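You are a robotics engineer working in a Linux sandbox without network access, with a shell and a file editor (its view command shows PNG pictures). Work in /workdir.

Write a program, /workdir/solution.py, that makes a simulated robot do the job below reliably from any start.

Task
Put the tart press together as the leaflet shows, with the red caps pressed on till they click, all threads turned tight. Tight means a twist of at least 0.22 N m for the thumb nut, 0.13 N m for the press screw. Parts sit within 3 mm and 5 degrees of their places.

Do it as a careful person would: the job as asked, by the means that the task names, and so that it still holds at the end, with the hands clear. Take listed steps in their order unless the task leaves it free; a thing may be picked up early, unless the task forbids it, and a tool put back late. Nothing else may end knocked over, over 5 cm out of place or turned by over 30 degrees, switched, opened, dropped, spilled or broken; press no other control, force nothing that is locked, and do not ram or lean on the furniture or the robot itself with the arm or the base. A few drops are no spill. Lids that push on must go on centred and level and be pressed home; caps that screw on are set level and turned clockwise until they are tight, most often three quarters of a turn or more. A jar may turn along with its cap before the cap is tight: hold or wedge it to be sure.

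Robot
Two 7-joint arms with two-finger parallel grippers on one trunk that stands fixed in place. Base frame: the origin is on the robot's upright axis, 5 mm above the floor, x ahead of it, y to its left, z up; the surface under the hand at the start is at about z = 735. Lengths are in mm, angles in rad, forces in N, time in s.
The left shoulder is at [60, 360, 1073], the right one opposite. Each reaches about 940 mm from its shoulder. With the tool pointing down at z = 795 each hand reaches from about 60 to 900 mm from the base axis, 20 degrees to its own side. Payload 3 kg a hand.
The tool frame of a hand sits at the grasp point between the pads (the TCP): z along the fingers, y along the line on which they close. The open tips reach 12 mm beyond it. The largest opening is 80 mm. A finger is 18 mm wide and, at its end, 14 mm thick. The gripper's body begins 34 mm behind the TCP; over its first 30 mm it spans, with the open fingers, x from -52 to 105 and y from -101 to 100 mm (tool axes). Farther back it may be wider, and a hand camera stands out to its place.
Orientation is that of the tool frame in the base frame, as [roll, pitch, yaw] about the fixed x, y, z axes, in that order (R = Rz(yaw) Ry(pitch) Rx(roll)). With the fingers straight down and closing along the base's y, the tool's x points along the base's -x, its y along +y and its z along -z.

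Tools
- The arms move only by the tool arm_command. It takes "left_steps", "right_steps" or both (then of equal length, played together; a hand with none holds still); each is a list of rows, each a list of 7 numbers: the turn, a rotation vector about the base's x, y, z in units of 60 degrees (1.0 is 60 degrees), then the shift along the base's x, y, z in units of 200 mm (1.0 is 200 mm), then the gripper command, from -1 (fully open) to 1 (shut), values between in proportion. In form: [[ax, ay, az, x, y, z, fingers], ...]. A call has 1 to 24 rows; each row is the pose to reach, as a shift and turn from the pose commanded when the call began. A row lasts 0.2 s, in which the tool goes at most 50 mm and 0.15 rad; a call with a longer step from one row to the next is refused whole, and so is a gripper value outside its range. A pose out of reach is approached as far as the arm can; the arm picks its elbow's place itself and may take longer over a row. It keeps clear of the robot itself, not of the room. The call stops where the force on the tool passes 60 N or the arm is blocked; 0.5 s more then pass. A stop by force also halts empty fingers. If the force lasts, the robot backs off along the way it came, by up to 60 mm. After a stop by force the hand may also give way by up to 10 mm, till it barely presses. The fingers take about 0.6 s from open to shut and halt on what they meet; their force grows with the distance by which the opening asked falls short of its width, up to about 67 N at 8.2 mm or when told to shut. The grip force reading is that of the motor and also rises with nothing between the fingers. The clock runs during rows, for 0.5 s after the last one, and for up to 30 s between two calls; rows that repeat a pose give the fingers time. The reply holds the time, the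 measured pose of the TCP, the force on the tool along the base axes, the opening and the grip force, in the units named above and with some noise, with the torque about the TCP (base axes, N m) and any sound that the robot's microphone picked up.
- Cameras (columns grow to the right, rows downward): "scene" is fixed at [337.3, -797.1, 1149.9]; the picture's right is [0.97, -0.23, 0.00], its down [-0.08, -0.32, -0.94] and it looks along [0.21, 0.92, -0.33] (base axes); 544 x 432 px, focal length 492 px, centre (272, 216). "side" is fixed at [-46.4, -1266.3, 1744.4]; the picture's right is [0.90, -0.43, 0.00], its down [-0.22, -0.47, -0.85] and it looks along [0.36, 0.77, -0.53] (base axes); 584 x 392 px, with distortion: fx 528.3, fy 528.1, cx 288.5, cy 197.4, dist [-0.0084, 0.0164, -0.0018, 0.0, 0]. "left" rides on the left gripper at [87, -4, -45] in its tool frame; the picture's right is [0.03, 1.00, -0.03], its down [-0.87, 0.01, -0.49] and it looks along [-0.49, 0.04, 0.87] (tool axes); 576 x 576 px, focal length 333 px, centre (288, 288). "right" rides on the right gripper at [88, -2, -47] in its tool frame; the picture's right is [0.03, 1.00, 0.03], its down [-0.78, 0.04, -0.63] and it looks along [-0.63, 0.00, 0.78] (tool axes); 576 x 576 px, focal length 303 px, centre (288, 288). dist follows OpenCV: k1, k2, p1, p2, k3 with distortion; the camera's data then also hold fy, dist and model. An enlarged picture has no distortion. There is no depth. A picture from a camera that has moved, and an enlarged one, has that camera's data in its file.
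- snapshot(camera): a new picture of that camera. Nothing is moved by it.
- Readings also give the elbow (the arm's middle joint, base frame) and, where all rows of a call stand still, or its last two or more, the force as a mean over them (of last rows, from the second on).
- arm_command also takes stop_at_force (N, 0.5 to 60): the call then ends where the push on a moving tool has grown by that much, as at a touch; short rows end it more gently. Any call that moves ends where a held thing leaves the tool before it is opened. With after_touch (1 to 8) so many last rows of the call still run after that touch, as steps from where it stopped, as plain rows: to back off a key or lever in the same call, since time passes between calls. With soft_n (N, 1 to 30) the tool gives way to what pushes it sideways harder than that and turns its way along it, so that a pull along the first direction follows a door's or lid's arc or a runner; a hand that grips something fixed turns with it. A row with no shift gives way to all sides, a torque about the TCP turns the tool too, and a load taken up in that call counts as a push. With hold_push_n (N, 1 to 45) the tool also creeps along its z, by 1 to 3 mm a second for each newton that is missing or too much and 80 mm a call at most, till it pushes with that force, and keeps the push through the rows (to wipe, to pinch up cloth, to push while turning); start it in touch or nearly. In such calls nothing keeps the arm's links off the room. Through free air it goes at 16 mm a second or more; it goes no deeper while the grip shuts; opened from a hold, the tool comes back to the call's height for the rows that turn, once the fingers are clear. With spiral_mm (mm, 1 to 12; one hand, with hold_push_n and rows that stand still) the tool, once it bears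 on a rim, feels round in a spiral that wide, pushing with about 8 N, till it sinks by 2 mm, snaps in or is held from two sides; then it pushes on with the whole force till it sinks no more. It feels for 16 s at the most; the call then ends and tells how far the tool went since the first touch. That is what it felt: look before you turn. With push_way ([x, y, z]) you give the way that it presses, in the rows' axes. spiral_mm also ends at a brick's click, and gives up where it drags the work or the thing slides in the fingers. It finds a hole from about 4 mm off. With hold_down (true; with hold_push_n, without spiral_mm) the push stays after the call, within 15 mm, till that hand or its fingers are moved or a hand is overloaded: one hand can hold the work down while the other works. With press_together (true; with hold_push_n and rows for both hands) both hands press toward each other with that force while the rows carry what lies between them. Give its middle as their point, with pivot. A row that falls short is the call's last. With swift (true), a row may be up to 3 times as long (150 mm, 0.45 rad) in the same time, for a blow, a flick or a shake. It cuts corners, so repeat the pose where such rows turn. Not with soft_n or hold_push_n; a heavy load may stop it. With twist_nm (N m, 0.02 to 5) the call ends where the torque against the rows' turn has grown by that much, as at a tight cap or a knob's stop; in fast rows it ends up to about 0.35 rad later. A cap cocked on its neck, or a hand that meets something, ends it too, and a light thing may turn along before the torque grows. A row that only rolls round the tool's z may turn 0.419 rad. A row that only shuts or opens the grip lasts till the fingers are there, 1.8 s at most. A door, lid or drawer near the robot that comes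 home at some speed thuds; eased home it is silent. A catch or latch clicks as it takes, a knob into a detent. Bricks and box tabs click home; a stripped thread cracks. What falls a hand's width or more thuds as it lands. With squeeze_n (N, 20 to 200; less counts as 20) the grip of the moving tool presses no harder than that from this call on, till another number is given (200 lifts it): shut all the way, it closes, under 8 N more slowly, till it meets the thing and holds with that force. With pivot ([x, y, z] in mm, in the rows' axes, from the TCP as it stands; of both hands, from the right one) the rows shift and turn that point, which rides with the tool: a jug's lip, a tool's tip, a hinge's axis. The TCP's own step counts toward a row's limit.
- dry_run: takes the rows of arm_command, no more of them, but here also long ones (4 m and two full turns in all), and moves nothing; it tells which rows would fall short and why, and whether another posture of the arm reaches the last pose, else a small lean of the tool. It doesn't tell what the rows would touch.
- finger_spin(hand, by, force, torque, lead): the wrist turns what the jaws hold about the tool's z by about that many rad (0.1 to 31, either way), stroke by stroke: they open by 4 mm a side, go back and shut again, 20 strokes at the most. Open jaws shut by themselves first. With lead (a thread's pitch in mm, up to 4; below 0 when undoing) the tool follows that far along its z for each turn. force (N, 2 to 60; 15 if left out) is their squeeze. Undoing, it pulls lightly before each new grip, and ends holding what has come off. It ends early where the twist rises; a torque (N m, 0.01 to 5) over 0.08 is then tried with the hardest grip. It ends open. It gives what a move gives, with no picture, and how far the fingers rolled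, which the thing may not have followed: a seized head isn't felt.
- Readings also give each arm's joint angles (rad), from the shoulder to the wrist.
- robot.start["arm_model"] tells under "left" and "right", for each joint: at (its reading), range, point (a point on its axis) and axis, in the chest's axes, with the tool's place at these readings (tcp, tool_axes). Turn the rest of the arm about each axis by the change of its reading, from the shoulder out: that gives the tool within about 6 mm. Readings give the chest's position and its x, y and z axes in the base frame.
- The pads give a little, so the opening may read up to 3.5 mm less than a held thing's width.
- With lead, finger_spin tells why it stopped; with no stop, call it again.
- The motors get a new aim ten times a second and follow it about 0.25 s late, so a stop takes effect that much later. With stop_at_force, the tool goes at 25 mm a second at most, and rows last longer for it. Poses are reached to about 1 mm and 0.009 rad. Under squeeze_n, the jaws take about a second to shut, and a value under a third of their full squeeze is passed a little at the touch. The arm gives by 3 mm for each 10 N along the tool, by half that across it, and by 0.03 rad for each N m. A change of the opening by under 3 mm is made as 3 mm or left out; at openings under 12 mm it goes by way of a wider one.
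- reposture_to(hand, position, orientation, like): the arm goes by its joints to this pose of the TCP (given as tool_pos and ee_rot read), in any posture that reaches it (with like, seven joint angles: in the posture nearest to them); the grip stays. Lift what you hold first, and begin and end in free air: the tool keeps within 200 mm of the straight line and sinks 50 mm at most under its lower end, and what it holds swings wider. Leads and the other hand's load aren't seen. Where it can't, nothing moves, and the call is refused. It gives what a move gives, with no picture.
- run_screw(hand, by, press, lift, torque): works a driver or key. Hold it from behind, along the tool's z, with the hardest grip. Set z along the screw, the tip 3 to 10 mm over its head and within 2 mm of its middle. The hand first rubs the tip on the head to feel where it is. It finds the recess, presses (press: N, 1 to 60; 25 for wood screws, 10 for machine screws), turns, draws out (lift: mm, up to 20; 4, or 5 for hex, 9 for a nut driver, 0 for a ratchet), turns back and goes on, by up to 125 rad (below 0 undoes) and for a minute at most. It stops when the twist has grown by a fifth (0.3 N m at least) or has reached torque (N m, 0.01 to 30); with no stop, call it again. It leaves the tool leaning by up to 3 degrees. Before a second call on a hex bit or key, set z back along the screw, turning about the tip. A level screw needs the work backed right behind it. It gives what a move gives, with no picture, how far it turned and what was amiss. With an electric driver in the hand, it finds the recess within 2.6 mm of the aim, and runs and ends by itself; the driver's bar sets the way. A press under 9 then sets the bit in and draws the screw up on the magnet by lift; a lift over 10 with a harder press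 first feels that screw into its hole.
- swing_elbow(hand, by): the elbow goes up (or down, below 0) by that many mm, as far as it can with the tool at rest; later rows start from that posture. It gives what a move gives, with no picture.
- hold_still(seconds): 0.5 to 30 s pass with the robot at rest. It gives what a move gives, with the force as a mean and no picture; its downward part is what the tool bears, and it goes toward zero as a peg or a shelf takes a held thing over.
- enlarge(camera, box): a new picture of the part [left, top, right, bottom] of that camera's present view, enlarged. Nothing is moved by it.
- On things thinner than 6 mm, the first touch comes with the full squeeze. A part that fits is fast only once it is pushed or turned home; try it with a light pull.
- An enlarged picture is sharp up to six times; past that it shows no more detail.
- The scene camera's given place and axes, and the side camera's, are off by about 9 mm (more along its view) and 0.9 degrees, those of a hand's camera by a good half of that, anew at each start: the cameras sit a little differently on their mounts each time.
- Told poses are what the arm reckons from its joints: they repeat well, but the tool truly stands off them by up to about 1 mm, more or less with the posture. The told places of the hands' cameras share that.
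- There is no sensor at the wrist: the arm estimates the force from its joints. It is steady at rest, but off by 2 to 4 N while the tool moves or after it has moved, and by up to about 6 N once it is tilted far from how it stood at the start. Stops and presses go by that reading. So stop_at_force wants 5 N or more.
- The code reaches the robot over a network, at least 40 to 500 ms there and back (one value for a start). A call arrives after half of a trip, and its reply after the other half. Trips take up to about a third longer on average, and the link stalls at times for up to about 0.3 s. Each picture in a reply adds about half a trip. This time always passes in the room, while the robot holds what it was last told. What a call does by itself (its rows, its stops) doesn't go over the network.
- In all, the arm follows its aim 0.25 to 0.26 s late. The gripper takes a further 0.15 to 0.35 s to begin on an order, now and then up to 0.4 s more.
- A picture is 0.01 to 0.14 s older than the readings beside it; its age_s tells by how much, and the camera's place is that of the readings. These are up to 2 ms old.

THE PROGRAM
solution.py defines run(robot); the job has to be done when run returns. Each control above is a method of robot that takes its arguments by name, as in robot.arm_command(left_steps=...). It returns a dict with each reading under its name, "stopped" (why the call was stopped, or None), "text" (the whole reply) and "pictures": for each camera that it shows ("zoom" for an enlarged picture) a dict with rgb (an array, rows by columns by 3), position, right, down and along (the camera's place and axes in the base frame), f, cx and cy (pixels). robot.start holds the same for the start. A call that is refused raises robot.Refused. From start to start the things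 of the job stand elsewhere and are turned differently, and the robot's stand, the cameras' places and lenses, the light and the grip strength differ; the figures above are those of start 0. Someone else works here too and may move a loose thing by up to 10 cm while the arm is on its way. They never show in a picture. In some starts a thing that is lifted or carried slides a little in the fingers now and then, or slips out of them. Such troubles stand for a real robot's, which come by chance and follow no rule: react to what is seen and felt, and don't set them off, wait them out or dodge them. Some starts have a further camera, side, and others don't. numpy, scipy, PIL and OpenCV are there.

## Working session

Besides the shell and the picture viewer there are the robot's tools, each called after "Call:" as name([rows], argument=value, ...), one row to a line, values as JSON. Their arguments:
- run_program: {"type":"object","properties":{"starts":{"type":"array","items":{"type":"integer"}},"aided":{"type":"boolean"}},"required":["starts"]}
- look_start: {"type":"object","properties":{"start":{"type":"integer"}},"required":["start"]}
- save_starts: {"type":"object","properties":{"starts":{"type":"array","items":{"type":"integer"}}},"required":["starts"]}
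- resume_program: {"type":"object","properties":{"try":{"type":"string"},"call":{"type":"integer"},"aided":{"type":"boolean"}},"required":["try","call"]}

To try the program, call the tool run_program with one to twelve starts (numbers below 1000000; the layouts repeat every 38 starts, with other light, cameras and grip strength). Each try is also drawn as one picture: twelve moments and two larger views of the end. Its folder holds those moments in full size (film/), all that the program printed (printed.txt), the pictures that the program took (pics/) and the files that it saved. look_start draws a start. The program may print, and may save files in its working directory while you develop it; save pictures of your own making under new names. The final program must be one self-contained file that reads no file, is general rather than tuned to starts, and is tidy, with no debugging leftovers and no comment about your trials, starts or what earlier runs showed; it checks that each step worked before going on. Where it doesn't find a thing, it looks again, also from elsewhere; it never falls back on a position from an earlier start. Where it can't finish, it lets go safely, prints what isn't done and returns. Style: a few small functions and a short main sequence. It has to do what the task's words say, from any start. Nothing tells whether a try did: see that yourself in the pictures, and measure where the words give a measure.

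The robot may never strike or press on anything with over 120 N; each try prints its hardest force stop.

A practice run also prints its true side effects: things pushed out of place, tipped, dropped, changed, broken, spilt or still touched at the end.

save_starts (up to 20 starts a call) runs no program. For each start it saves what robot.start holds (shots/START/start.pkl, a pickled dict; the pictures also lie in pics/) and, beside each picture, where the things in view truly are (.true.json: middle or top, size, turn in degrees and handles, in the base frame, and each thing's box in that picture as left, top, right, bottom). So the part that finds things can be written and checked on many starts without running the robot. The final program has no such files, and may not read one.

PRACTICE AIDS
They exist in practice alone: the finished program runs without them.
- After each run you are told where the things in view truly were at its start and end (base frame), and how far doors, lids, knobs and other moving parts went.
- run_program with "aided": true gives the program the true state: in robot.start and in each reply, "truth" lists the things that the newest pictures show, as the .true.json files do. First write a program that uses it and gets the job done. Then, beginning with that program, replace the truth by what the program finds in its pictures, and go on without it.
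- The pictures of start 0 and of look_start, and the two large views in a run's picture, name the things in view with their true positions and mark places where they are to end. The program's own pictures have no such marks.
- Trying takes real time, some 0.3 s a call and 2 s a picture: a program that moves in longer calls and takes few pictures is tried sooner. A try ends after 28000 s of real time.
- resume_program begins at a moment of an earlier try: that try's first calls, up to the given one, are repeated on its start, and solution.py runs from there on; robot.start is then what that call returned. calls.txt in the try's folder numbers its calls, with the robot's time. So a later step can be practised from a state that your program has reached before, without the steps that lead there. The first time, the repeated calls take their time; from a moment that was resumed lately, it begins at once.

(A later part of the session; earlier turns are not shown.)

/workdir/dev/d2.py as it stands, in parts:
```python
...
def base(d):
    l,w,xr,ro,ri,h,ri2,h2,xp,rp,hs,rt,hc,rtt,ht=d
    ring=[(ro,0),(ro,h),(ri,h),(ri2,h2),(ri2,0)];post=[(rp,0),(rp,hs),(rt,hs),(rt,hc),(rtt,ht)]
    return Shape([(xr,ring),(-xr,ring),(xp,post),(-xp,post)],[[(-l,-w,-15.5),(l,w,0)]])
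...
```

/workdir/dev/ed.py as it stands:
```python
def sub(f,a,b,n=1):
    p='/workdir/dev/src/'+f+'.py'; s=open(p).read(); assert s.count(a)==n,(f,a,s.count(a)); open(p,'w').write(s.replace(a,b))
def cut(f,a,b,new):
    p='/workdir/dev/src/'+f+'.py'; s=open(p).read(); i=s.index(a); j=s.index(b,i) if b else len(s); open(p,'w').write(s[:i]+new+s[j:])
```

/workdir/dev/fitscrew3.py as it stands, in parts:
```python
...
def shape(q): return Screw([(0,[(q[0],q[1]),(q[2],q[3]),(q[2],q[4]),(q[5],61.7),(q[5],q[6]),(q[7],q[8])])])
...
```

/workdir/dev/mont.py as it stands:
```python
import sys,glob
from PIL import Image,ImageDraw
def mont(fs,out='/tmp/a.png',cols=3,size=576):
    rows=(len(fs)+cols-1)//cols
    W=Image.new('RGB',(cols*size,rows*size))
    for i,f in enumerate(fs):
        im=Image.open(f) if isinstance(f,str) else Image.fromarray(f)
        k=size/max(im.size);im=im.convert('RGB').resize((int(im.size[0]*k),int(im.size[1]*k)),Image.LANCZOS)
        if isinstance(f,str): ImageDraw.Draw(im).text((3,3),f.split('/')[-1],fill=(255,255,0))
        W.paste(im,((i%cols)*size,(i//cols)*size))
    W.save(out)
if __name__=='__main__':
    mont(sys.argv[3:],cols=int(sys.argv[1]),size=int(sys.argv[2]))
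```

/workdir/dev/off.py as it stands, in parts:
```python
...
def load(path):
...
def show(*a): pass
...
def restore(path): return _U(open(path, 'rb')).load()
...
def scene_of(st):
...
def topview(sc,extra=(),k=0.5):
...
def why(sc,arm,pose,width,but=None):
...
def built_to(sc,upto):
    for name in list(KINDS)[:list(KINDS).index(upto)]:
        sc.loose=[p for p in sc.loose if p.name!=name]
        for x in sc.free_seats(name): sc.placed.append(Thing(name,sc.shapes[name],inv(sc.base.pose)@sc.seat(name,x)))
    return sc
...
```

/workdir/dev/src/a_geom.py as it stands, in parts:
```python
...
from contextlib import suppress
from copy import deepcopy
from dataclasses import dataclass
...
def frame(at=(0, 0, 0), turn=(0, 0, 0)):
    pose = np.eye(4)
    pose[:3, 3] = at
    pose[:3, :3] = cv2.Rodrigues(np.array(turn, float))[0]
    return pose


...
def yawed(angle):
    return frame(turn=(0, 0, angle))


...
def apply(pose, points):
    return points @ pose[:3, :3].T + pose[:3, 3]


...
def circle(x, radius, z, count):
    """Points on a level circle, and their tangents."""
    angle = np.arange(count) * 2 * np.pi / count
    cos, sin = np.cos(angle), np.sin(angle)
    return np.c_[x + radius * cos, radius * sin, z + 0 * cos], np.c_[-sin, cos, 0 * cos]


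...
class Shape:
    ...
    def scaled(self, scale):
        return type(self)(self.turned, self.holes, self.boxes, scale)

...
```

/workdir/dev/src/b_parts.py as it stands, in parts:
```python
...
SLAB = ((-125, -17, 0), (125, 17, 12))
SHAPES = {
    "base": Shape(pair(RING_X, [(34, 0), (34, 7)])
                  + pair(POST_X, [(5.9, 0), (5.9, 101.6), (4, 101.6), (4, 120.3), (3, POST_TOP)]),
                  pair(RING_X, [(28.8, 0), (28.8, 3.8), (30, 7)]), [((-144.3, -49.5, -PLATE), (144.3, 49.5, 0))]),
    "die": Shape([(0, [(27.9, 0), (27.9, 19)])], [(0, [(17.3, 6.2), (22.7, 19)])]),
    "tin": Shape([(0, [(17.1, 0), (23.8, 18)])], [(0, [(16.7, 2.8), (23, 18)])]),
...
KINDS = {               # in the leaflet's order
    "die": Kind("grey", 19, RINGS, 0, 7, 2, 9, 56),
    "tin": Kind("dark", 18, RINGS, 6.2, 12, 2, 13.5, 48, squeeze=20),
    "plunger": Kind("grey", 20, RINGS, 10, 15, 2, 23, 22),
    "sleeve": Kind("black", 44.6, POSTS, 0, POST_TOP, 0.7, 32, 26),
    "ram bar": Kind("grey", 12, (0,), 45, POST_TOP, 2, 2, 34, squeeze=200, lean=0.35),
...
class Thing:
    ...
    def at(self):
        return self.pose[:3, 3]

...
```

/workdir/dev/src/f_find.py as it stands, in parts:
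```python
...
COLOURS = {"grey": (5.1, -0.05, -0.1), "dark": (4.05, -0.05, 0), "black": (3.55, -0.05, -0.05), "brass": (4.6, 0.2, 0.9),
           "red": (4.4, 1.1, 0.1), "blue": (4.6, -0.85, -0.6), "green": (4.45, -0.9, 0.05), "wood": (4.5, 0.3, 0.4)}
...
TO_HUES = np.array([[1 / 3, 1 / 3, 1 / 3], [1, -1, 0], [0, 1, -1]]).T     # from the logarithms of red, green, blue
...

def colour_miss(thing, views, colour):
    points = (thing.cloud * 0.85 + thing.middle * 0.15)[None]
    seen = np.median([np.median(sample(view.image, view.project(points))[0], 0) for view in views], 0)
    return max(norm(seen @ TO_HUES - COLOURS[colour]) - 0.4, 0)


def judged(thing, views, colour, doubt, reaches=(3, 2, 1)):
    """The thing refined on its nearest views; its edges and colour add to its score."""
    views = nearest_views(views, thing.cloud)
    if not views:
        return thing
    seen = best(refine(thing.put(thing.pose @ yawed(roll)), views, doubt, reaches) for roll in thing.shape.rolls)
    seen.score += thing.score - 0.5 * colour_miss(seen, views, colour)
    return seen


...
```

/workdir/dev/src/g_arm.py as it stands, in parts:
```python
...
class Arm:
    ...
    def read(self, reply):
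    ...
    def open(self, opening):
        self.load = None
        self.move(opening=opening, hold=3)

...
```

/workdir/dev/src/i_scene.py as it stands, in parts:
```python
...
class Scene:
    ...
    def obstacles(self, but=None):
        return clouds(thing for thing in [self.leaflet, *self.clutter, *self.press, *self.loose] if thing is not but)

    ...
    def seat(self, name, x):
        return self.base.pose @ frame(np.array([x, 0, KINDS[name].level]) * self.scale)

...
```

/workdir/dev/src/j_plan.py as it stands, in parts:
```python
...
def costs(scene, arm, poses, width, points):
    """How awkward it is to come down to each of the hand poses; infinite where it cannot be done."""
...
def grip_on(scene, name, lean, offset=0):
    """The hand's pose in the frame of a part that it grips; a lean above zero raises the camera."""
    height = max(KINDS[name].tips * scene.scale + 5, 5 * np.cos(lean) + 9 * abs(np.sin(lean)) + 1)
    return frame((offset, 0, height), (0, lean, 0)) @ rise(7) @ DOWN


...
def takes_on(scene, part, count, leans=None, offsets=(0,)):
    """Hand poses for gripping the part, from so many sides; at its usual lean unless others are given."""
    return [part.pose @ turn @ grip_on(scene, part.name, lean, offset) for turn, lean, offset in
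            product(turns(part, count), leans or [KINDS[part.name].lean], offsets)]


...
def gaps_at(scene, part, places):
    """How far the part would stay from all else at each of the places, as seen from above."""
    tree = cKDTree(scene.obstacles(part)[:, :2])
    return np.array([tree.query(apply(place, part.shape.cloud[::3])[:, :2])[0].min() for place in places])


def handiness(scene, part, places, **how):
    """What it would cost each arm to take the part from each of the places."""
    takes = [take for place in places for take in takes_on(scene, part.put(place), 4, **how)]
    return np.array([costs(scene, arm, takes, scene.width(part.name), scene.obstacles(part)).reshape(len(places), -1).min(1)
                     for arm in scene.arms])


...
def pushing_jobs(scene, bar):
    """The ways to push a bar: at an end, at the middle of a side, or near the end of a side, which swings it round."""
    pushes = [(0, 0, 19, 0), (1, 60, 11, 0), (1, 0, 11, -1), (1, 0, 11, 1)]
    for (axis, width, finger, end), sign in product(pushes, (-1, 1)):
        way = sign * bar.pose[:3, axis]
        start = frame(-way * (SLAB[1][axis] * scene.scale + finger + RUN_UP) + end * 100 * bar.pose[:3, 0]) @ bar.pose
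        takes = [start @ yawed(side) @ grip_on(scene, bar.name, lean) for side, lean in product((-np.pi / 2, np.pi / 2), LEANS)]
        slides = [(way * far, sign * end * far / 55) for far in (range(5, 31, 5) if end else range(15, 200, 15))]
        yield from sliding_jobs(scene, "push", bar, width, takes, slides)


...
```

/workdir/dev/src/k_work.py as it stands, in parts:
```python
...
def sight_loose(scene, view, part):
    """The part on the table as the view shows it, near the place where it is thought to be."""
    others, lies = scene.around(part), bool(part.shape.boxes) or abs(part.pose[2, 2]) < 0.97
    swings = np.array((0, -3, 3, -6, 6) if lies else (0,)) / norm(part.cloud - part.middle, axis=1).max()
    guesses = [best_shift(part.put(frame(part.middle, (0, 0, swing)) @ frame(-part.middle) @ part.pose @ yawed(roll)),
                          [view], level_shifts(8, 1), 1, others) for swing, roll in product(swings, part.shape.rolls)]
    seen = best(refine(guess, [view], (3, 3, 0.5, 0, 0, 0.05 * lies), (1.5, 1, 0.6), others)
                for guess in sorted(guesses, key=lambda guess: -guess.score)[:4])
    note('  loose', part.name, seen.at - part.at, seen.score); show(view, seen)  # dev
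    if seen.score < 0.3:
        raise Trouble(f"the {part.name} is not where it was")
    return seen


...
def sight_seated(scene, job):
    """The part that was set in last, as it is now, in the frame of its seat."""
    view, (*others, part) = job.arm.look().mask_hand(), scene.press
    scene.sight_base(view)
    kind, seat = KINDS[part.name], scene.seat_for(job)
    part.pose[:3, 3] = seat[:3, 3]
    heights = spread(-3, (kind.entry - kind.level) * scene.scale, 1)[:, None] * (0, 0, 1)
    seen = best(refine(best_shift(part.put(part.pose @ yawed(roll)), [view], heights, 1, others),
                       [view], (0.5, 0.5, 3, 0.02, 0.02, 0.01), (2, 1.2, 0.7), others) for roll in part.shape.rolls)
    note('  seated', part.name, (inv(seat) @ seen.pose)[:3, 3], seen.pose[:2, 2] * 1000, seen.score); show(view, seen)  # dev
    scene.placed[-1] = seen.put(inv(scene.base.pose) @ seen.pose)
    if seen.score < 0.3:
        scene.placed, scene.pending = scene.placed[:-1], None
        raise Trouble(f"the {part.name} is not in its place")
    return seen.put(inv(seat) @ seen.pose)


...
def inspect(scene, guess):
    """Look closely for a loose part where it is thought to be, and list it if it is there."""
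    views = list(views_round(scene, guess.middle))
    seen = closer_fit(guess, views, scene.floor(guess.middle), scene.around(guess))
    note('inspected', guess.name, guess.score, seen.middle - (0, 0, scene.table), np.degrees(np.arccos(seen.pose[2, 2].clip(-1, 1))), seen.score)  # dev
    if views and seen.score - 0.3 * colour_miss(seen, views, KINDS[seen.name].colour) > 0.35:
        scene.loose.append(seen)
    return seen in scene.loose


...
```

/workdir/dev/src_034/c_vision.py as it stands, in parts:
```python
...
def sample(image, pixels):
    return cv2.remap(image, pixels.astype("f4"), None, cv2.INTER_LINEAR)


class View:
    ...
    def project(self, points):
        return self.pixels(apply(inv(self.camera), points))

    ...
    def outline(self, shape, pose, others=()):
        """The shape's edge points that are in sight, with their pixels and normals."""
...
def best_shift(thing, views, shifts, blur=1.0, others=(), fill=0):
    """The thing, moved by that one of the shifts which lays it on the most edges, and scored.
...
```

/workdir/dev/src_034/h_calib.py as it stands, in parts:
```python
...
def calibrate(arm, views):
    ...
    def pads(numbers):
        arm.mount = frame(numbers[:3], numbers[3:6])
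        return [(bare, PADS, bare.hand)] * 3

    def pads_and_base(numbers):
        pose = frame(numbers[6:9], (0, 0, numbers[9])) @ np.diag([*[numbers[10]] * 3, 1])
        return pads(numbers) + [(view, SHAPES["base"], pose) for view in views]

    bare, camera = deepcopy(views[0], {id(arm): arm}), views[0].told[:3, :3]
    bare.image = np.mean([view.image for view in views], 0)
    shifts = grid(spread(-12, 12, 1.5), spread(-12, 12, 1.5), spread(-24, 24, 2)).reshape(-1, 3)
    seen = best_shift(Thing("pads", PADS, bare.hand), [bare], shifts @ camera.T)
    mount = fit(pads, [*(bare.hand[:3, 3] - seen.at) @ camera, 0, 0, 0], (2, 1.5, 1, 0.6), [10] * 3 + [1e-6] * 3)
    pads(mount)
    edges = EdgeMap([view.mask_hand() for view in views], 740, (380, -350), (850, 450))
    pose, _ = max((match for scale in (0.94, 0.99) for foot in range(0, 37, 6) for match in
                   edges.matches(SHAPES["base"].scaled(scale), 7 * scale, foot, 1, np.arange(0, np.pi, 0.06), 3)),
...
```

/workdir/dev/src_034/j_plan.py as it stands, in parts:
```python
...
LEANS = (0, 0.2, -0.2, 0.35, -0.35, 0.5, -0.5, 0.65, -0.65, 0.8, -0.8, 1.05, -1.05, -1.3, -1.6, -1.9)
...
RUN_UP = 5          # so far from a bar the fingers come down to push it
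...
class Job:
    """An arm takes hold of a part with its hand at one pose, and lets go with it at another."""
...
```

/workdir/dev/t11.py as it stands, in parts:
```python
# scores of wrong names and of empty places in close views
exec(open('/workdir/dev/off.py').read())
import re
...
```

```bash
cd /workdir && python3 - <<'E'
exec(open('dev/ed.py').read())
s=open('dev/src/c_vision.py').read().rstrip('\n')+'''


def own_score(thing, views, others):
    """The thing's score without those edges that the other things account for."""
    views = [copy(view) for view in views]
    for view in views:
        outlines, view.open = [view.outline(other.shape, other.pose) for other in others], view.open.copy()
        for _, pixels, normals in outlines:
            strokes = pixels[:, None] + normals[:, None, ::-1] * [(5, -5), (-5, 5)]
            cv2.polylines(view.open, np.rint(strokes).astype("i4"), False, 0, 3)
    return best_shift(thing, views, np.zeros((1, 3)), 0.7, others).score


'''
open('dev/src/c_vision.py','w').write(s)
sub('a_geom','from copy import deepcopy','from copy import copy')
sub('h_calib','deepcopy(views[0], {id(arm): arm})','copy(views[0])')
sub('k_work',"seen.pose[:2, 2] * 1000, seen.score); show(view, seen)  # dev","seen.pose[:2, 2] * 1000, seen.score, own_score(seen, [view], others)); show(view, seen)  # dev")
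E
cat > /tmp/x.py <<'E'
exec(open('/workdir/dev/off.py').read())
from collections import defaultdict
L=defaultdict(list)
def note(*a):
    if 'seated' in a[0]: L[a[1],absent].append(f'{a[4]:.2f}>{a[5]:.2f}'.replace('0.','.'))
names=list(KINDS)
for st in (1,3,5,6):
  V=load(f'runs/032_start{st}/log.pkl')[0]
  for absent in (0,1):
    for f in sorted(glob.glob(f'runs/032_start{st}/s*.pkl'))[1:]:
        sc=restore(f); k=int(f[-7:-4]); v=[v for v in V if v.tag<=k][-1]
        if not sc.placed or k-v.tag>1 or v.hand[2,3]>1050: continue
        for p in sc.placed: p.shape=SHAPES[p.name].scaled(sc.scale)
        last=sc.placed[-1]; n=names[names.index(last.name)+absent]
        x=min(KINDS[n].seats,key=lambda x:abs(x-last.at[0])); seat=sc.seat(n,x); p=Thing(n,SHAPES[n].scaled(sc.scale),inv(sc.base.pose)@seat)
        if absent: sc.placed.append(p)
        try: sight_seated(sc,Job('mount',0,SimpleNamespace(look=lambda:v),p,0,None,seat))
        except Trouble: pass
for k in sorted(L): print(*k,*L[k][:9])
E
python3 /tmp/x.py
```

```text
bridge 0 .74>.79 .80>.79 .76>.78
bridge 1 .22>.22 .18>.19 .24>.25 .00>.00
bush 0 .88>.43 .83>.22 .87>.22 .00>.00 .88>.15 .88>.35 .86>.17 .88>.48 .85>.33
bush 1 .11>.06 -.08>-.08 .14>.02 .11>.02
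cap 0 .79>.79 .00>.00 .79>.78 .82>.82 .00>.00 .83>.83 .00>.00 .83>.79 .00>.00
cap 1 .11>.00 .13>-.00 .20>-.01 .00>.00 .05>.00 .19>.03 .07>.00 .10>.02 .06>.00
die 0 .82>.82 .84>.83 .86>.85 .00>.00 .82>.82 .82>.81 .00>.00 .87>.88 .86>.88
nut 0 .78>.78 .00>.00 .80>.85 .00>.00 .80>.76 .00>.00 .76>.80 .00>.00 .78>.79
nut 1 .37>.07 .17>.05 .61>.07
pad 0 .85>.74 .89>.88 .90>.91 .00>.00
pad 1 .20>.01 .00>.00 .02>-.01 .14>.00 .00>.00 .20>.01 .00>.00 .19>.04 .00>.00
plunger 0 .65>.70 .66>.63 .67>.69 .73>.74 .66>.67 .68>.68 .69>.72 .73>.75
plunger 1 .15>.05 .14>.05 .14>.05 .16>-.01 .17>-.05 .20>-.00 .17>-.03 .17>-.00
ram bar 0 .75>.83 .86>.93 .84>.92 .84>.92
ram bar 1 .21>.17 .14>.12 .18>.12 .17>.09 .00>.00 .19>.15 .00>.00 .24>.19 .24>.22
screw 1 .11>.10 .00>.00 .04>.04 .00>.00 .14>.10 .00>.00 .15>.11 .00>.00 .12>.07
sleeve 0 .78>.86 .81>.87 .82>.87 .79>.85 .00>.00 .79>.85 .00>.00 .82>.88 .83>.89
sleeve 1 .12>.10 .14>.06 .12>.04 .10>.03 .14>.05 .12>.02 .15>.06 .14>.04
tin 0 .76>.28 .73>.41 .66>.17 .75>.31 .76>.31 .70>.32 .67>.25 .74>.10
tin 1 .55>.29 .73>.00 .66>.00 .00>.00 .63>.00 .40>.01 .00>.00 .78>.00 .70>.00
```

```bash
cd /workdir && python3 - <<'E'
exec(open('dev/ed.py').read())
cut('c_vision','def own_score(',None,'')
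sub('k_work',", own_score(seen, [view], others)); show",'); show')
cut('f_find','def colour_miss(','def judged(','''def hues_at(points, views):
    return np.median([np.median(sample(view.image, view.project(points[None]))[0], 0) for view in views], 0) @ TO_HUES


def colour_miss(thing, views, colour):
    return max(norm(hues_at(thing.cloud * 0.85 + thing.middle * 0.15, views) - COLOURS[colour]) - 0.4, 0)


def bare_die(part, views, others):
    """Whether what seems to be a tin is the hollow of a die, which has the same edges but is not dark."""
    tops = [apply(die.pose, circle(0, 0.93 * die.shape.radius, die.shape.height, 40)[0])
            for die in others if (part.name, die.name) == ("tin", "die") and norm(die.middle - part.middle) < 15]
    note('   bare', [hues_at(top, views)[0] - hues_at(part.cloud, views)[0] for top in tops])  # dev
    return any(hues_at(top, views)[0] - hues_at(part.cloud, views)[0] < 0.6 for top in tops)


''')
sub('k_work','''    if seen.score < 0.3:
        scene.placed, scene.pending''','''    if seen.score < 0.3 or bare_die(seen, [view], others):
        scene.placed, scene.pending''')
sub('k_work','''    if views and seen.score - 0.3 * colour_miss(seen, views, KINDS[seen.name].colour) > 0.35:
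''','''    if (views and seen.score - 0.3 * colour_miss(seen, views, KINDS[seen.name].colour) > 0.35
            and not bare_die(seen, views, scene.press)):
''')
s=open('/tmp/x.py').read()
s=s.replace("    if 'seated' in a[0]: L[a[1],absent].append(f'{a[4]:.2f}>{a[5]:.2f}'.replace('0.','.'))","    if 'bare' in a[0]: L[absent,].append(np.round(a[1],2))").replace("        x=min(","        if n!='tin': continue\n        x=min(")
open('/tmp/x.py','w').write(s)
E
python3 /tmp/x.py
```

```text
0 [0.61] [0.5] [0.41] [0.64] [0.6] [0.46] [0.62] [0.7]
1 [0.27] [0.19] [0.19] [0.14] [0.16] [0.2] [0.22] [0.05] [0.15]
```

```bash
cd /workdir && python3 - <<'E'
exec(open('dev/ed.py').read())
cut('f_find','def hues_at(','def judged(','''def hues_of(points, views, percent=50):
    return np.median([np.percentile(sample(view.image, view.project(points[None]))[0], percent, 0) for view in views], 0) @ TO_HUES


def colour_miss(thing, views, colour):
    return max(norm(hues_of(thing.cloud * 0.85 + thing.middle * 0.15, views) - COLOURS[colour]) - 0.4, 0)


def bare_die(part, views, others):
    """Whether what seems to be a tin is the hollow of a die, which has the same edges but is not dark."""
    tops = [apply(die.pose, circle(0, 0.93 * die.shape.radius, die.shape.height, 40)[0])
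            for die in others if (part.name, die.name) == ("tin", "die") and norm(die.middle - part.middle) < 15]
    if tops: note('   bare', [hues_of(top, views, 75)[0] - hues_of(part.cloud, views)[0] for top in tops])  # dev
    return any(hues_of(top, views, 75)[0] - hues_of(part.cloud, views)[0] < 0.55 for top in tops)


''')
E
python3 /tmp/x.py; cat dev/t5.py | head -20; cat dev/tplan.py
```

```text
0 [0.99] [1.07] [1.02] [1.03] [1.] [1.07] [1.13] [1.03]
1 [0.39] [0.23] [0.23] [0.28] [0.29] [0.23] [0.27] [0.16] [0.28]
exec(open('/workdir/dev/off.py').read())
def note(*a): pass
for st in map(int,sys.argv[1:]):
    sc=scene_of(st); old=restore(f'/workdir/dev/oldscenes/scene{st}.pkl')
    a,b=([p for p in s.loose if p.name=='screw'] for s in (sc,old))
    print(st,len(sc.loose),len(old.loose),*( [round(a[0].score,2),round(b[0].score,2),a[0].middle-b[0].middle,a[0].pose[:3,2]-b[0].pose[:3,2]] if a else ['NONE']),flush=True)
exec(open('/workdir/dev/off.py').read())
def note(*a): pass
for a in sys.argv[1:]:
    sc=scene_of(int(a)) if a.isdigit() else restore(a); t0=time.time()
    out=[f'{a}:']
    for name in KINDS:
        for k in range(8):
            if not sc.free_seats(name): break
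            try: j=next_job(sc,name)
            except Trouble as e: j=None
            if j is None or k==7:
                out.append(f'{name}:NONE'); part=[p for p in sc.loose if p.name==name][0]; j=Job('mount',0,None,part,0,None,sc.base.pose)
            if j.action=='mount':
                x=min(sc.free_seats(name),key=lambda x:norm((sc.seat(name,x)-j.leave)[:2,3]))
                if j.cost>7.5: out.append(f'{name}:c{j.cost:.0f}')
                sc.loose.remove(j.part); sc.placed.append(Thing(name,sc.shapes[name],inv(sc.base.pose)@sc.seat(name,x)))
            else:
                g=inv(j.part.pose)@j.take
                out.append(f"{j.part.name[:3]}{'' if j.part.name==name else '!'}:{j.action}{norm((j.leave-j.take)[:3,3]):.0f}("+(f'{g[0,3]:.0f},' if j.part.shape.boxes else '')+f"{np.arccos(-j.take[2,2].clip(-1,1)):.1f},c{j.cost:.0f})")
                j.part.pose=j.leave@inv(g)
    print(' '.join(out),f'{time.time()-t0:.0f}s',flush=True)
```

```bash
cd /workdir && sed -i 's/< 0.55 for top in tops/< 0.65 for top in tops/' dev/src/f_find.py && rm -f dev/scene*.pkl; export OMP_NUM_THREADS=1; (python3 dev/t5.py $(seq 0 2 27) > /tmp/o1 2>&1 & python3 dev/t5.py $(seq 1 2 27) > /tmp/o2 2>&1; wait); cat /tmp/o1 /tmp/o2 | sort -n
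```

```text
0 18 18 1.74 1.83 [-0.3   1.06  1.37] [-0.02  0.    0.01]
1 18 18 1.82 1.85 [-0.79  0.55  1.59] [ 0.   -0.    0.01]
2 18 18 1.57 1.78 [-0.45 -0.1   1.58] [-0.02 -0.02  0.01]
3 18 18 1.83 1.7 [-0.55 -0.25  1.52] [-0.02  0.03  0.01]
4 18 18 1.69 1.83 [-2.03  1.41  1.71] [ 0.01 -0.07  0.01]
5 18 18 1.75 1.73 [0.8  0.31 1.52] [-0.   -0.    0.01]
6 18 18 1.87 2.03 [1.56 0.9  1.48] [-0.1  -0.    0.01]
7 18 18 1.92 1.89 [0.45 0.01 1.52] [-0.01 -0.01  0.01]
8 18 18 1.61 1.72 [0.39 1.18 1.53] [-0.01 -0.    0.01]
9 18 18 1.87 1.64 [ 0.12 -0.44  1.49] [0.07 0.01 0.01]
10 18 18 1.84 1.74 [0.18 0.1  1.6 ] [-0.01  0.01  0.01]
11 18 18 1.89 1.86 [0.03 1.42 1.52] [-0.02  0.    0.01]
12 18 18 1.66 1.66 [-0.7   1.76  1.52] [-0.02  0.01  0.01]
13 18 18 1.88 1.86 [-1.97  0.77  1.74] [0.05 0.04 0.01]
14 18 18 1.93 1.87 [0.6  0.38 1.59] [0.   0.01 0.01]
15 18 18 1.6 1.76 [-0.01  1.07  1.6 ] [-0.02 -0.03  0.01]
16 18 18 1.84 1.72 [-0.87 -0.68  1.5 ] [0.   0.   0.01]
17 18 18 1.86 1.8 [ 0.09 -1.26  1.51] [-0.03  0.    0.01]
18 18 18 1.81 1.98 [-1.37  1.88  1.48] [ 0.01 -0.06  0.01]
19 18 18 1.79 1.81 [0.94 0.31 1.37] [0.04 0.01 0.01]
20 18 18 1.84 1.82 [-1.61  0.67  1.6 ] [0.05 0.   0.01]
21 18 18 1.77 1.6 [ 1.9  -4.09  1.37] [-0.04  0.08  0.01]
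22 18 18 1.76 1.65 [-0.77  0.26  1.36] [-0.    0.01  0.01]
23 18 18 1.79 1.67 [ 0.52 -0.63  1.66] [-0.01 -0.    0.01]
24 18 18 1.9 1.83 [0.4  0.57 1.52] [-0.01  0.02  0.01]
25 18 18 1.8 1.64 [0.66 0.23 1.71] [-0.   -0.    0.01]
26 18 18 1.75 1.63 [-0.71 -1.03  1.67] [-0.02  0.    0.01]
27 18 18 1.71 1.77 [-0.85  0.12  1.47] [0.   0.01 0.01]
```

```bash
cd /workdir && cat > /tmp/x.py <<'E'
exec(open('/workdir/dev/off.py').read())
print([round(max(min(norm(p.at-q.at) for q in restore(f'dev/oldscenes/scene{st}.pkl').loose if q.name==p.name) for p in scene_of(st).loose if p.name!='screw'),1).item() for st in range(28)])
E
python3 /tmp/x.py; export OMP_NUM_THREADS=1; (python3 dev/tplan.py $(seq 0 2 27) > /tmp/o1 2>&1 & python3 dev/tplan.py $(seq 1 2 27) > /tmp/o2 2>&1; wait); cat /tmp/o1 /tmp/o2 | sort -n
```

```text
[0.3, 0.1, 0.3, 0.6, 1.0, 1.0, 0.3, 0.2, 0.3, 0.2, 0.1, 0.1, 0.1, 0.6, 0.9, 0.4, 0.6, 0.6, 0.3, 0.6, 0.4, 0.6, 0.5, 0.3, 0.6, 0.5, 0.3, 0.7]
Still running in the background as job /tmp/bash_jobs.1000/2d7348b42281 (pid 8708).
```

```bash
cat /tmp/o1 /tmp/o2 | sort -n
```

```text
0: tin:move155(0.2,c6) plu:move350(0.2,c6) ram:drag98(111,0.3,c10) nut:move353(0.2,c6) scr:move240(0.0,c8) 63s
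1: ram bar:c9 cap:move312(0.2,c6) nut:move261(0.2,c6) scr:move475(0.3,c9) 37s
2: tin:move567(0.4,c8) bri:drag81(88,0.2,c7) 37s
3: die:move332(0.2,c6) ram:drag90(102,0.0,c9) bus:move213(0.2,c5) cap:move354(0.2,c5) pad:move231(0.2,c5) nut:move533(0.5,c6) scr:move278(0.5,c9) 66s
4: die:move365(0.2,c7) tin:move424(0.2,c7) ram:push14(100,0.2,c16) ram:push180(-146,0.2,c10) bus:move335(0.1,c6) cap:move310(0.2,c8) bri:drag26(-106,0.2,c9) nut:move248(0.2,c6) 155s
5: sle:move630(0.2,c6) ram bar:c8 cap:move297(0.2,c6) pad:move150(0.2,c6) bri:drag57(-112,0.6,c14) 55s
6: die:move335(0.2,c8) ram:push43(100,0.2,c8) scr:move563(0.0,c8) 51s
7: bri:drag60(66,0.2,c7) nut:move190(0.2,c5) scr:move481(0.3,c8) 54s
8: die:move176(0.2,c8) ram:push135(143,0.2,c14) bus:move441(0.2,c6) bri:push180(-143,0.2,c10) nut:move272(0.2,c6) scr:move231(0.5,c9) 107s
9: die:move584(0.2,c6) ram:drag61(57,0.4,c9) bri:push165(-141,0.2,c9) nut:move275(0.2,c5) 64s
10: ram:push150(148,0.0,c10) bus:move236(0.2,c7) cap:move250(0.2,c7) nut:move99(0.2,c6) nut:move108(0.2,c7) scr:move311(0.1,c8) 207s
11: sle:move421(0.0,c6) cap:move237(0.2,c6) bri:drag15(-112,0.2,c8) scr:move393(0.1,c8) 47s
12: ram:push15(-0,0.0,c6) cap:move210(0.2,c6) pad:move341(0.2,c6) bri:push180(139,0.2,c9) 68s
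13: tin:move179(0.2,c14) tin:move209(0.2,c14) plu:move199(0.2,c14) ram:push15(0,0.2,c9) cap:move409(0.2,c7) bri:push30(0,0.0,c6) nut:move329(0.2,c5) scr:move516(0.3,c9) 105s
14: tin:move171(0.2,c5) ram:push195(-148,0.2,c12) cap:move238(0.2,c5) bri:push30(0,0.2,c7) nut:move284(0.2,c5) 75s
15: die:move73(0.2,c15) ram:push30(-0,0.0,c6) bri:drag60(-106,0.0,c7) nut:move333(0.2,c6) 96s
16: ram:push15(-0,0.0,c7) bri:push45(0,0.2,c6) scr:move323(0.0,c8) 59s
17: ram:push150(-142,0.2,c10) cap:move222(0.2,c5) bri:push15(0,0.0,c6) scr:move318(0.1,c8) 74s
18: die:move178(0.2,c7) cap:move160(0.2,c6) bri:push45(-0,0.2,c7) scr:move318(0.3,c9) 39s
19: ram:move314(1,0.1,c10) bri:drag12(83,0.2,c7) nut:move332(0.2,c6) scr:move258(0.4,c9) 94s
20: plu:move304(0.2,c5) ram:push195(-148,0.2,c13) bri:push30(0,0.2,c6) scr:move242(0.0,c8) 82s
21: die:move258(0.2,c5) ram:push15(0,0.2,c7) bush:c9 cap:move226(0.2,c6) bri:drag60(-65,0.2,c7) nut:move95(0.2,c6) scr:move348(0.0,c8) 114s
22: die:move335(0.2,c5) ram:drag62(-65,0.2,c7) cap:move179(0.2,c5) 43s
23: ram:push15(0,0.0,c21) ram:drag19(-115,0.4,c19) ram:push120(144,0.0,c10) cap:move137(0.2,c5) pad:move192(0.2,c6) scr:move441(0.1,c8) 104s
24: tin:move292(0.2,c6) plu:move536(0.1,c6) ram:drag62(111,0.2,c13) cap:move227(0.4,c13) bri:push45(0,0.2,c9) screw:c10 90s
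25: sle:move537(0.5,c7) bus:move271(0.2,c6) bri:push30(0,0.3,c7) scr:move336(0.0,c8) 39s
26: ram:push29(-100,0.2,c17) ram:drag51(113,0.2,c9) cap:move609(0.6,c8) bridge:NONE nut:move246(0.4,c6) scr:move368(0.3,c8) 69s
27: tin:move454(0.1,c6) bri:move319(2,0.2,c7) 33s
```

```bash
cd /workdir && cat > /tmp/x.py <<'E'
exec(open('/workdir/dev/off.py').read())
sc=built_to(scene_of(26),'bridge'); bar=[p for p in sc.loose if p.name=='bridge'][0]
print(bar.at,bar.pose[:2,0],sc.base.at,sc.base.pose[:2,0],sc.leaflet.at,sc.table)
cv2.imwrite('/tmp/a.png',np.hstack([topview(sc,k=.6),topview(scene_of(23),k=.6)]))
for off in (-112,0,112):
  for t in takes_on(sc,bar,2,(0,.35,.65,-.35,-.65),(off,)):
    arm=sc.arms[0] if t[1,3]>-20 else sc.arms[1]
    print(off,arm.side,t[:3,3].round(),'x',t[:3,0].round(1),'z',t[:3,2].round(1),why(sc,arm,t,34,bar)[:150])
E
python3 /tmp/x.py
```

```text
[878.48 -47.59 746.14] [0.07 1.  ] [682.83  -4.16 765.3 ] [0.1  0.99] [934.63 -10.03 748.14] 746.1410999999999
-112 right [ 871. -159.  760.] x [-0.1 -1.  -0. ] z [-0.  0. -1.] strain [ 80.41 168.63] leaflet/palm:-7 leaflet/body:-11
-112 right [ 871. -157.  761.] x [-0.1 -0.9  0.3] z [-0.  -0.3 -0.9] strain [341.18 293.44] leaflet/palm:-7 leaflet/body:-12
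-112 right [ 871. -155.  762.] x [-0.1 -0.8  0.6] z [-0.  -0.6 -0.8] strain [441.65 489.57] leaflet/palm:-8 leaflet/body:-18 cap/ball0:3
-112 right [ 870. -162.  761.] x [-0.1 -0.9 -0.3] z [ 0.   0.3 -0.9] strain [38.97 18.5 ] leaflet/palm:-7 leaflet/body:-15
-112 right [ 870. -164.  762.] x [-0.1 -0.8 -0.6] z [ 0.   0.6 -0.8] strain [92.07  1.19] leaflet/palm:-8 leaflet/body:-18
-112 left [886.  64. 760.] x [0.1 1.  0. ] z [-0.  0. -1.] strain [470.42 365.77] leaflet/palm:-7 leaflet/body:-7 base/ball1:-50 plunger/ball0:-5 ram bar/ball1:-1 bush/ball1:-11 cap/ball0:-12 pad/ball0:-10
-112 left [886.  62. 761.] x [0.1 0.9 0.3] z [ 0.   0.3 -0.9] strain [353.73 531.09] leaflet/palm:-8 leaflet/body:-11
-112 left [886.  60. 762.] x [0.1 0.8 0.6] z [ 0.   0.6 -0.8] strain [768.66 492.65] leaflet/palm:-7 leaflet/body:-14 base/ball1:-58 die/ball1:-20 tin/ball1:-8 plunger/ball1:-5 sleeve/ball1:-19 nut/ball2:-59
-112 left [887.  67. 761.] x [ 0.1  0.9 -0.3] z [-0.  -0.3 -0.9] strain [213.17 139.93] leaflet/palm:-8 leaflet/body:-8
-112 left [887.  68. 762.] x [ 0.1  0.8 -0.6] z [-0.  -0.6 -0.8] strain [261.76  57.07] leaflet/palm:-7 leaflet/body:-13
0 right [878. -48. 760.] x [-0.1 -1.  -0. ] z [-0.  0. -1.] strain [342.35 359.59] leaflet/palm:-7 leaflet/body:-8
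0 right [879. -45. 761.] x [-0.1 -0.9  0.3] z [-0.  -0.3 -0.9] strain [515.47 449.64] leaflet/palm:-8 leaflet/body:-11 cap/ball1:0
0 right [879. -43. 762.] x [-0.1 -0.8  0.6] z [-0.  -0.6 -0.8] strain [791.24 785.96] leaflet/palm:-7 leaflet/body:-14 base/ball1:-59 die/ball1:-30 tin/ball1:-18 plunger/ball1:-14 sleeve/ball1:-40 ram bar/ball1:-3
0 right [878. -50. 761.] x [-0.1 -0.9 -0.3] z [ 0.   0.3 -0.9] strain [452.3  166.53] leaflet/palm:-8 leaflet/body:-11
0 right [878. -52. 762.] x [-0.1 -0.8 -0.6] z [ 0.   0.6 -0.8] strain [ 61.32 207.32] leaflet/palm:-8 leaflet/body:-18
0 right [878. -48. 760.] x [0.1 1.  0. ] z [-0.  0. -1.] strain [143.9  360.41] leaflet/palm:-7 leaflet/body:-8
0 right [878. -50. 761.] x [0.1 0.9 0.3] z [ 0.   0.3 -0.9] strain [411.19 281.29] leaflet/palm:-8 leaflet/body:-11
0 right [878. -52. 762.] x [0.1 0.8 0.6] z [ 0.   0.6 -0.8] strain [245.63  93.3 ] leaflet/palm:-8 leaflet/body:-18
0 right [879. -45. 761.] x [ 0.1  0.9 -0.3] z [-0.  -0.3 -0.9] strain [399.86 571.88] leaflet/palm:-8 leaflet/body:-11
0 right [879. -43. 762.] x [ 0.1  0.8 -0.6] z [-0.  -0.6 -0.8] strain [198.43 620.32] leaflet/palm:-7 leaflet/body:-14
112 left [886.  64. 760.] x [-0.1 -1.  -0. ] z [-0.  0. -1.] strain [469.15 366.92] leaflet/palm:-7 leaflet/body:-7 base/ball1:-50 plunger/ball0:-4 ram bar/ball1:-1 bush/ball1:-10 cap/ball0:-12 pad/ball0:-9
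112 left [887.  67. 761.] x [-0.1 -0.9  0.3] z [-0.  -0.3 -0.9] strain [ 75.61 350.59] leaflet/palm:-8 leaflet/body:-8
112 left [887.  68. 762.] x [-0.1 -0.8  0.6] z [-0.  -0.6 -0.8] strain [269.46  70.6 ] leaflet/palm:-7 leaflet/body:-13
112 left [886.  62. 761.] x [-0.1 -0.9 -0.3] z [ 0.   0.3 -0.9] strain [322.63 436.4 ] leaflet/palm:-8 leaflet/body:-11
112 left [886.  60. 762.] x [-0.1 -0.8 -0.6] z [ 0.   0.6 -0.8] strain [416.71 384.55] leaflet/palm:-7 leaflet/body:-14 plunger/ball0:3 ram bar/ball0:0 cap/ball0:-5
112 right [ 871. -159.  760.] x [0.1 1.  0. ] z [-0.  0. -1.] strain [204.48 167.74] leaflet/palm:-7 leaflet/body:-11
112 right [ 870. -162.  761.] x [0.1 0.9 0.3] z [ 0.   0.3 -0.9] strain [98.57 19.2 ] leaflet/palm:-7 leaflet/body:-15
112 right [ 870. -164.  762.] x [0.1 0.8 0.6] z [ 0.   0.6 -0.8] strain [62.94  1.19] leaflet/palm:-8 leaflet/body:-18
112 right [ 871. -157.  761.] x [ 0.1  0.9 -0.3] z [-0.  -0.3 -0.9] strain [ 71.11 155.87] leaflet/palm:-7 leaflet/body:-12
112 right [ 871. -155.  762.] x [ 0.1  0.8 -0.6] z [-0.  -0.6 -0.8] strain [454.31 342.52] leaflet/palm:-8 leaflet/body:-18 plunger/ball1:-3 ram bar/ball1:-5 cap/ball1:-11 pad/ball1:-11
```

View /tmp/a.png

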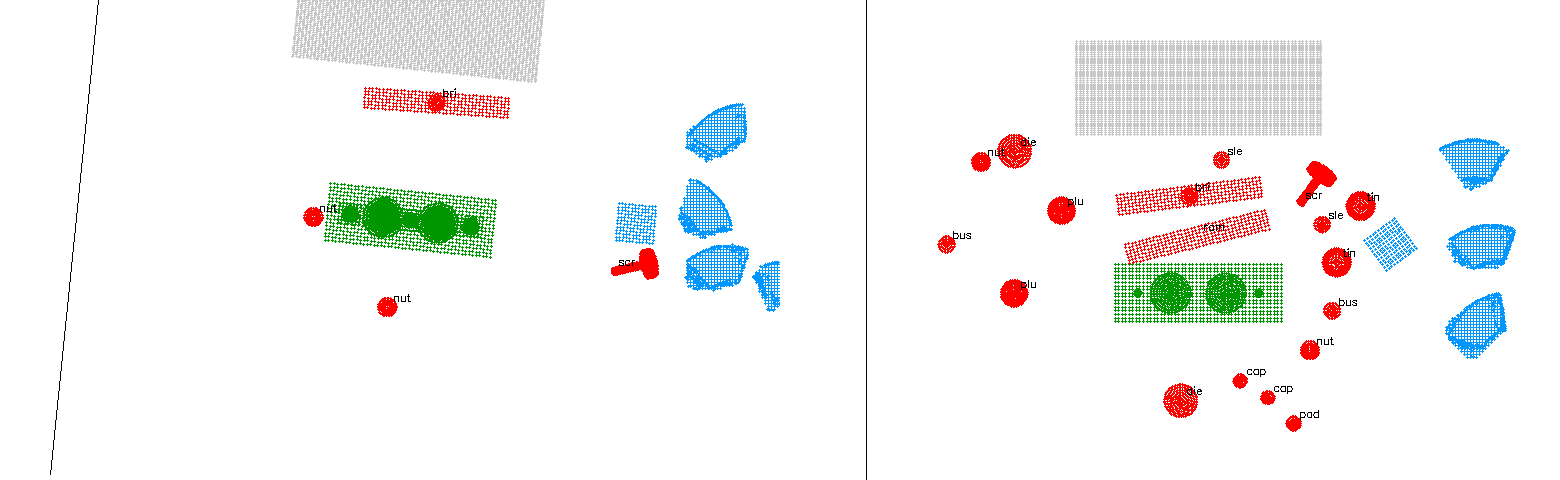

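```bash
cd /workdir && cat > /tmp/x.py <<'E'
exec(open('/workdir/dev/off.py').read())
sc=built_to(scene_of(26),'bridge'); bar=[p for p in sc.loose if p.name=='bridge'][0]
way=bar.pose[:3,1]
for end,width in ((-1,0),(0,60),(1,0)):
  start=frame(-way*33+end*100*bar.pose[:3,0])@bar.pose
  for side,lean in product((-np.pi/2,np.pi/2),(.35,.5,.65,.8,-.35,-.5)):
    t=start@yawed(side)@grip_on(sc,'bridge',lean)
    if t[0,2]<0: continue
    arm=sc.arms[0] if t[1,3]>-20 else sc.arms[1]
    print(end,lean,arm.side,t[:3,3].round(),costs(sc,arm,[t],width,sc.obstacles(bar)),why(sc,arm,t,width,bar)[:110])
E
python3 /tmp/x.py
```

```text
-1 -0.35 right [ 902. -150.  761.] [inf] strain [97.64  1.03] base/ball0:2
-1 -0.5 right [ 901. -149.  762.] [inf] strain [0.87 0.38] base/ball0:-24
-1 0.35 right [ 902. -150.  761.] [inf] strain [99.02  1.04] leaflet/cam:-11 base/ball0:2
-1 0.5 right [ 901. -149.  762.] [inf] strain [0.87 0.38] leaflet/cam:2 base/ball0:-24
-1 0.65 right [ 900. -149.  762.] [inf] strain [0.63 0.34] base/ball0:-49 plunger/ball0:-1 sleeve/ball0:-9 ram bar/ball0:-21 bush/ball0:-30 cap/ball0:
-1 0.8 right [ 899. -149.  762.] [inf] strain [1.19 1.  ] base/ball0:-29 base/wrist:2 sleeve/ball0:-30 ram bar/ball0:-42 bush/ball0:-36
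0 -0.35 right [909. -50. 761.] [inf] strain [ 79.47 206.16] ram bar/ball0:-6
0 -0.5 right [908. -50. 762.] [inf] strain [236.    81.64] base/ball1:-4
0 0.35 right [909. -50. 761.] [inf] strain [196.69  75.53] leaflet/cam:-9
0 0.5 right [908. -50. 762.] [inf] strain [108.68 106.58] base/ball0:-58 sleeve/ball0:-32 ram bar/ball0:-9 bush/ball0:-2
0 0.65 right [907. -50. 762.] [inf] strain [265.04   1.14] base/ball1:-16 plunger/ball0:-25 ram bar/ball0:-14 bush/ball0:1 cap/ball0:-32 pad/ball0
0 0.8 right [906. -50. 762.] [inf] strain [97.76  0.62] base/ball1:-27 base/wrist:2 die/ball0:-9 tin/ball0:-14 plunger/ball0:-46 sleeve/ball0:-3 
1 -0.35 left [916.  50. 761.] [inf] strain [324.62  75.47] 
1 -0.5 left [915.  50. 762.] [inf] strain [241.28  38.94] base/ball1:-7
1 0.35 left [916.  50. 761.] [inf] strain [359.53 123.34] leaflet/cam:-8
1 0.5 left [915.  50. 762.] [inf] strain [248.69  34.71] base/ball1:-8
1 0.65 left [914.  50. 762.] [inf] strain [246.36   1.51] base/ball1:-27 plunger/ball0:-27 ram bar/ball0:-16 bush/ball0:-3 cap/ball0:-34 pad/ball
1 0.8 left [913.  50. 762.] [inf] strain [103.67   0.66] base/ball0:-60 base/wrist:-3 die/ball0:-8 tin/ball0:3 sleeve/ball0:-29 ram bar/ball0:-2
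```

```bash
cd /workdir && python3 - <<'E'
exec(open('dev/ed.py').read())
cut('j_plan','    pushes = [(0, 0, 19, 0)','        slides = [(way','''    for (axis, width, end), sign in product([(0, 0, 0), (1, 60, 0), (1, 0, -1), (1, 0, 1)], (-1, 1)):
        way, takes = sign * bar.pose[:3, axis], []
        for side, skew, lean in product((-np.pi / 2, np.pi / 2), (0, -0.5, 0.5) if end else (0,), LEANS):
            finger = 11 * np.cos(skew) + 19 * abs(np.sin(skew)) if axis else 19
            start = frame(-way * (SLAB[1][axis] * scene.scale + finger + RUN_UP) + end * 100 * bar.pose[:3, 0])
            takes.append(start @ bar.pose @ yawed(side + skew) @ grip_on(scene, bar.name, lean))
''')
E
export OMP_NUM_THREADS=1; (python3 dev/tplan.py 26 6 > /tmp/o1 2>&1 & python3 dev/tplan.py 23 4 > /tmp/o2 2>&1; wait); cat /tmp/o1 /tmp/o2 | sort -n
```

```text
4: die:move365(0.2,c7) tin:move424(0.2,c7) ram:push14(100,0.2,c16) ram:push180(-146,0.2,c10) bus:move335(0.1,c6) cap:move310(0.2,c8) bri:drag26(-106,0.2,c9) nut:move248(0.2,c6) 157s
6: die:move335(0.2,c8) ram:push43(100,0.2,c8) scr:move563(0.0,c8) 52s
23: ram:push15(0,0.0,c21) ram:drag19(-115,0.4,c19) ram:push120(144,0.0,c10) cap:move137(0.2,c5) pad:move192(0.2,c6) scr:move441(0.1,c8) 116s
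26: ram:push29(101,0.3,c10) cap:move609(0.6,c8) bridge:NONE nut:move246(0.4,c6) scr:move368(0.3,c8) 58s
```

```bash
cd /workdir && cat > /tmp/x.py <<'E'
exec(open('/workdir/dev/off.py').read())
sc=built_to(scene_of(26),'bridge'); bar=[p for p in sc.loose if p.name=='bridge'][0]
way=bar.pose[:3,1]; end=-1; width=0; arm=sc.arms[1]
for skew,side,lean in product((.5,.8),(-np.pi/2,np.pi/2),(.35,.5,.65,-.35)):
    t=frame(-way*41+end*100*bar.pose[:3,0])@bar.pose@yawed(side+skew)@grip_on(sc,'bridge',lean)
    if t[0,2]<0: continue
    P=[frame(way*far)@bar.pose@yawed(end*far/55) for far in (0,10,20,30)]
    print(skew,lean,costs(sc,arm,P@inv(bar.pose)@t,width,sc.obstacles(bar)),why(sc,arm,t,width,bar)[:60],'|',why(sc,arm,P[2]@inv(bar.pose)@t,width,bar)[:60])
print(handiness(sc,bar,P),handiness(sc,bar,P,offsets=(-110,110)),gaps_at(sc,bar,P))
E
python3 /tmp/x.py
```

```text
0.5 -0.35 [ inf 2.21  inf  inf] strain [19.94  7.33] leaflet/pad:-2 leaflet/f2:3 leaflet/pal | strain [0.32 0.  ] base/ball0:-15
0.5 0.35 [inf inf inf inf] strain [171.75   7.44] leaflet/pad:-2 leaflet/f2:3 leaflet/p | strain [0.32 0.15] base/ball0:-15
0.5 0.5 [inf inf inf inf] strain [1.75 1.11] leaflet/pad:-2 leaflet/cam:-2 base/ball2: | strain [0.52 0.23] base/ball0:-41
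0.5 0.65 [inf inf inf inf] strain [1.5  1.45] leaflet/pad:-1 base/ball2:2 | strain [1.22 1.02] base/ball0:-41 base/wrist:-7 plunger/ball
0.8 -0.35 [ inf 1.66 8.02  inf] strain [189.71  63.61] leaflet/pad:-4 leaflet/f2:1 leaflet/f | strain [0.32 0.  ] base/ball0:2
0.8 0.35 [inf inf inf inf] strain [63.2  64.67] leaflet/pad:-4 leaflet/f2:1 leaflet/f3: | strain [1.04 0.88] base/ball0:2
0.8 0.5 [inf inf inf inf] strain [14.68  1.53] leaflet/pad:-4 leaflet/f2:2 leaflet/f3: | strain [1.39 1.1 ] base/ball0:-10
0.8 0.65 [inf inf inf inf] strain [1.17 1.15] leaflet/pad:-4 leaflet/f2:3 leaflet/palm: | strain [1.29 1.57] base/ball0:-4
[[inf inf inf inf]
 [inf inf inf inf]] [[ inf  inf  inf  inf]
 [ inf  inf 1.04  inf]] [31.58 28.15 17.78  9.2 ]
```

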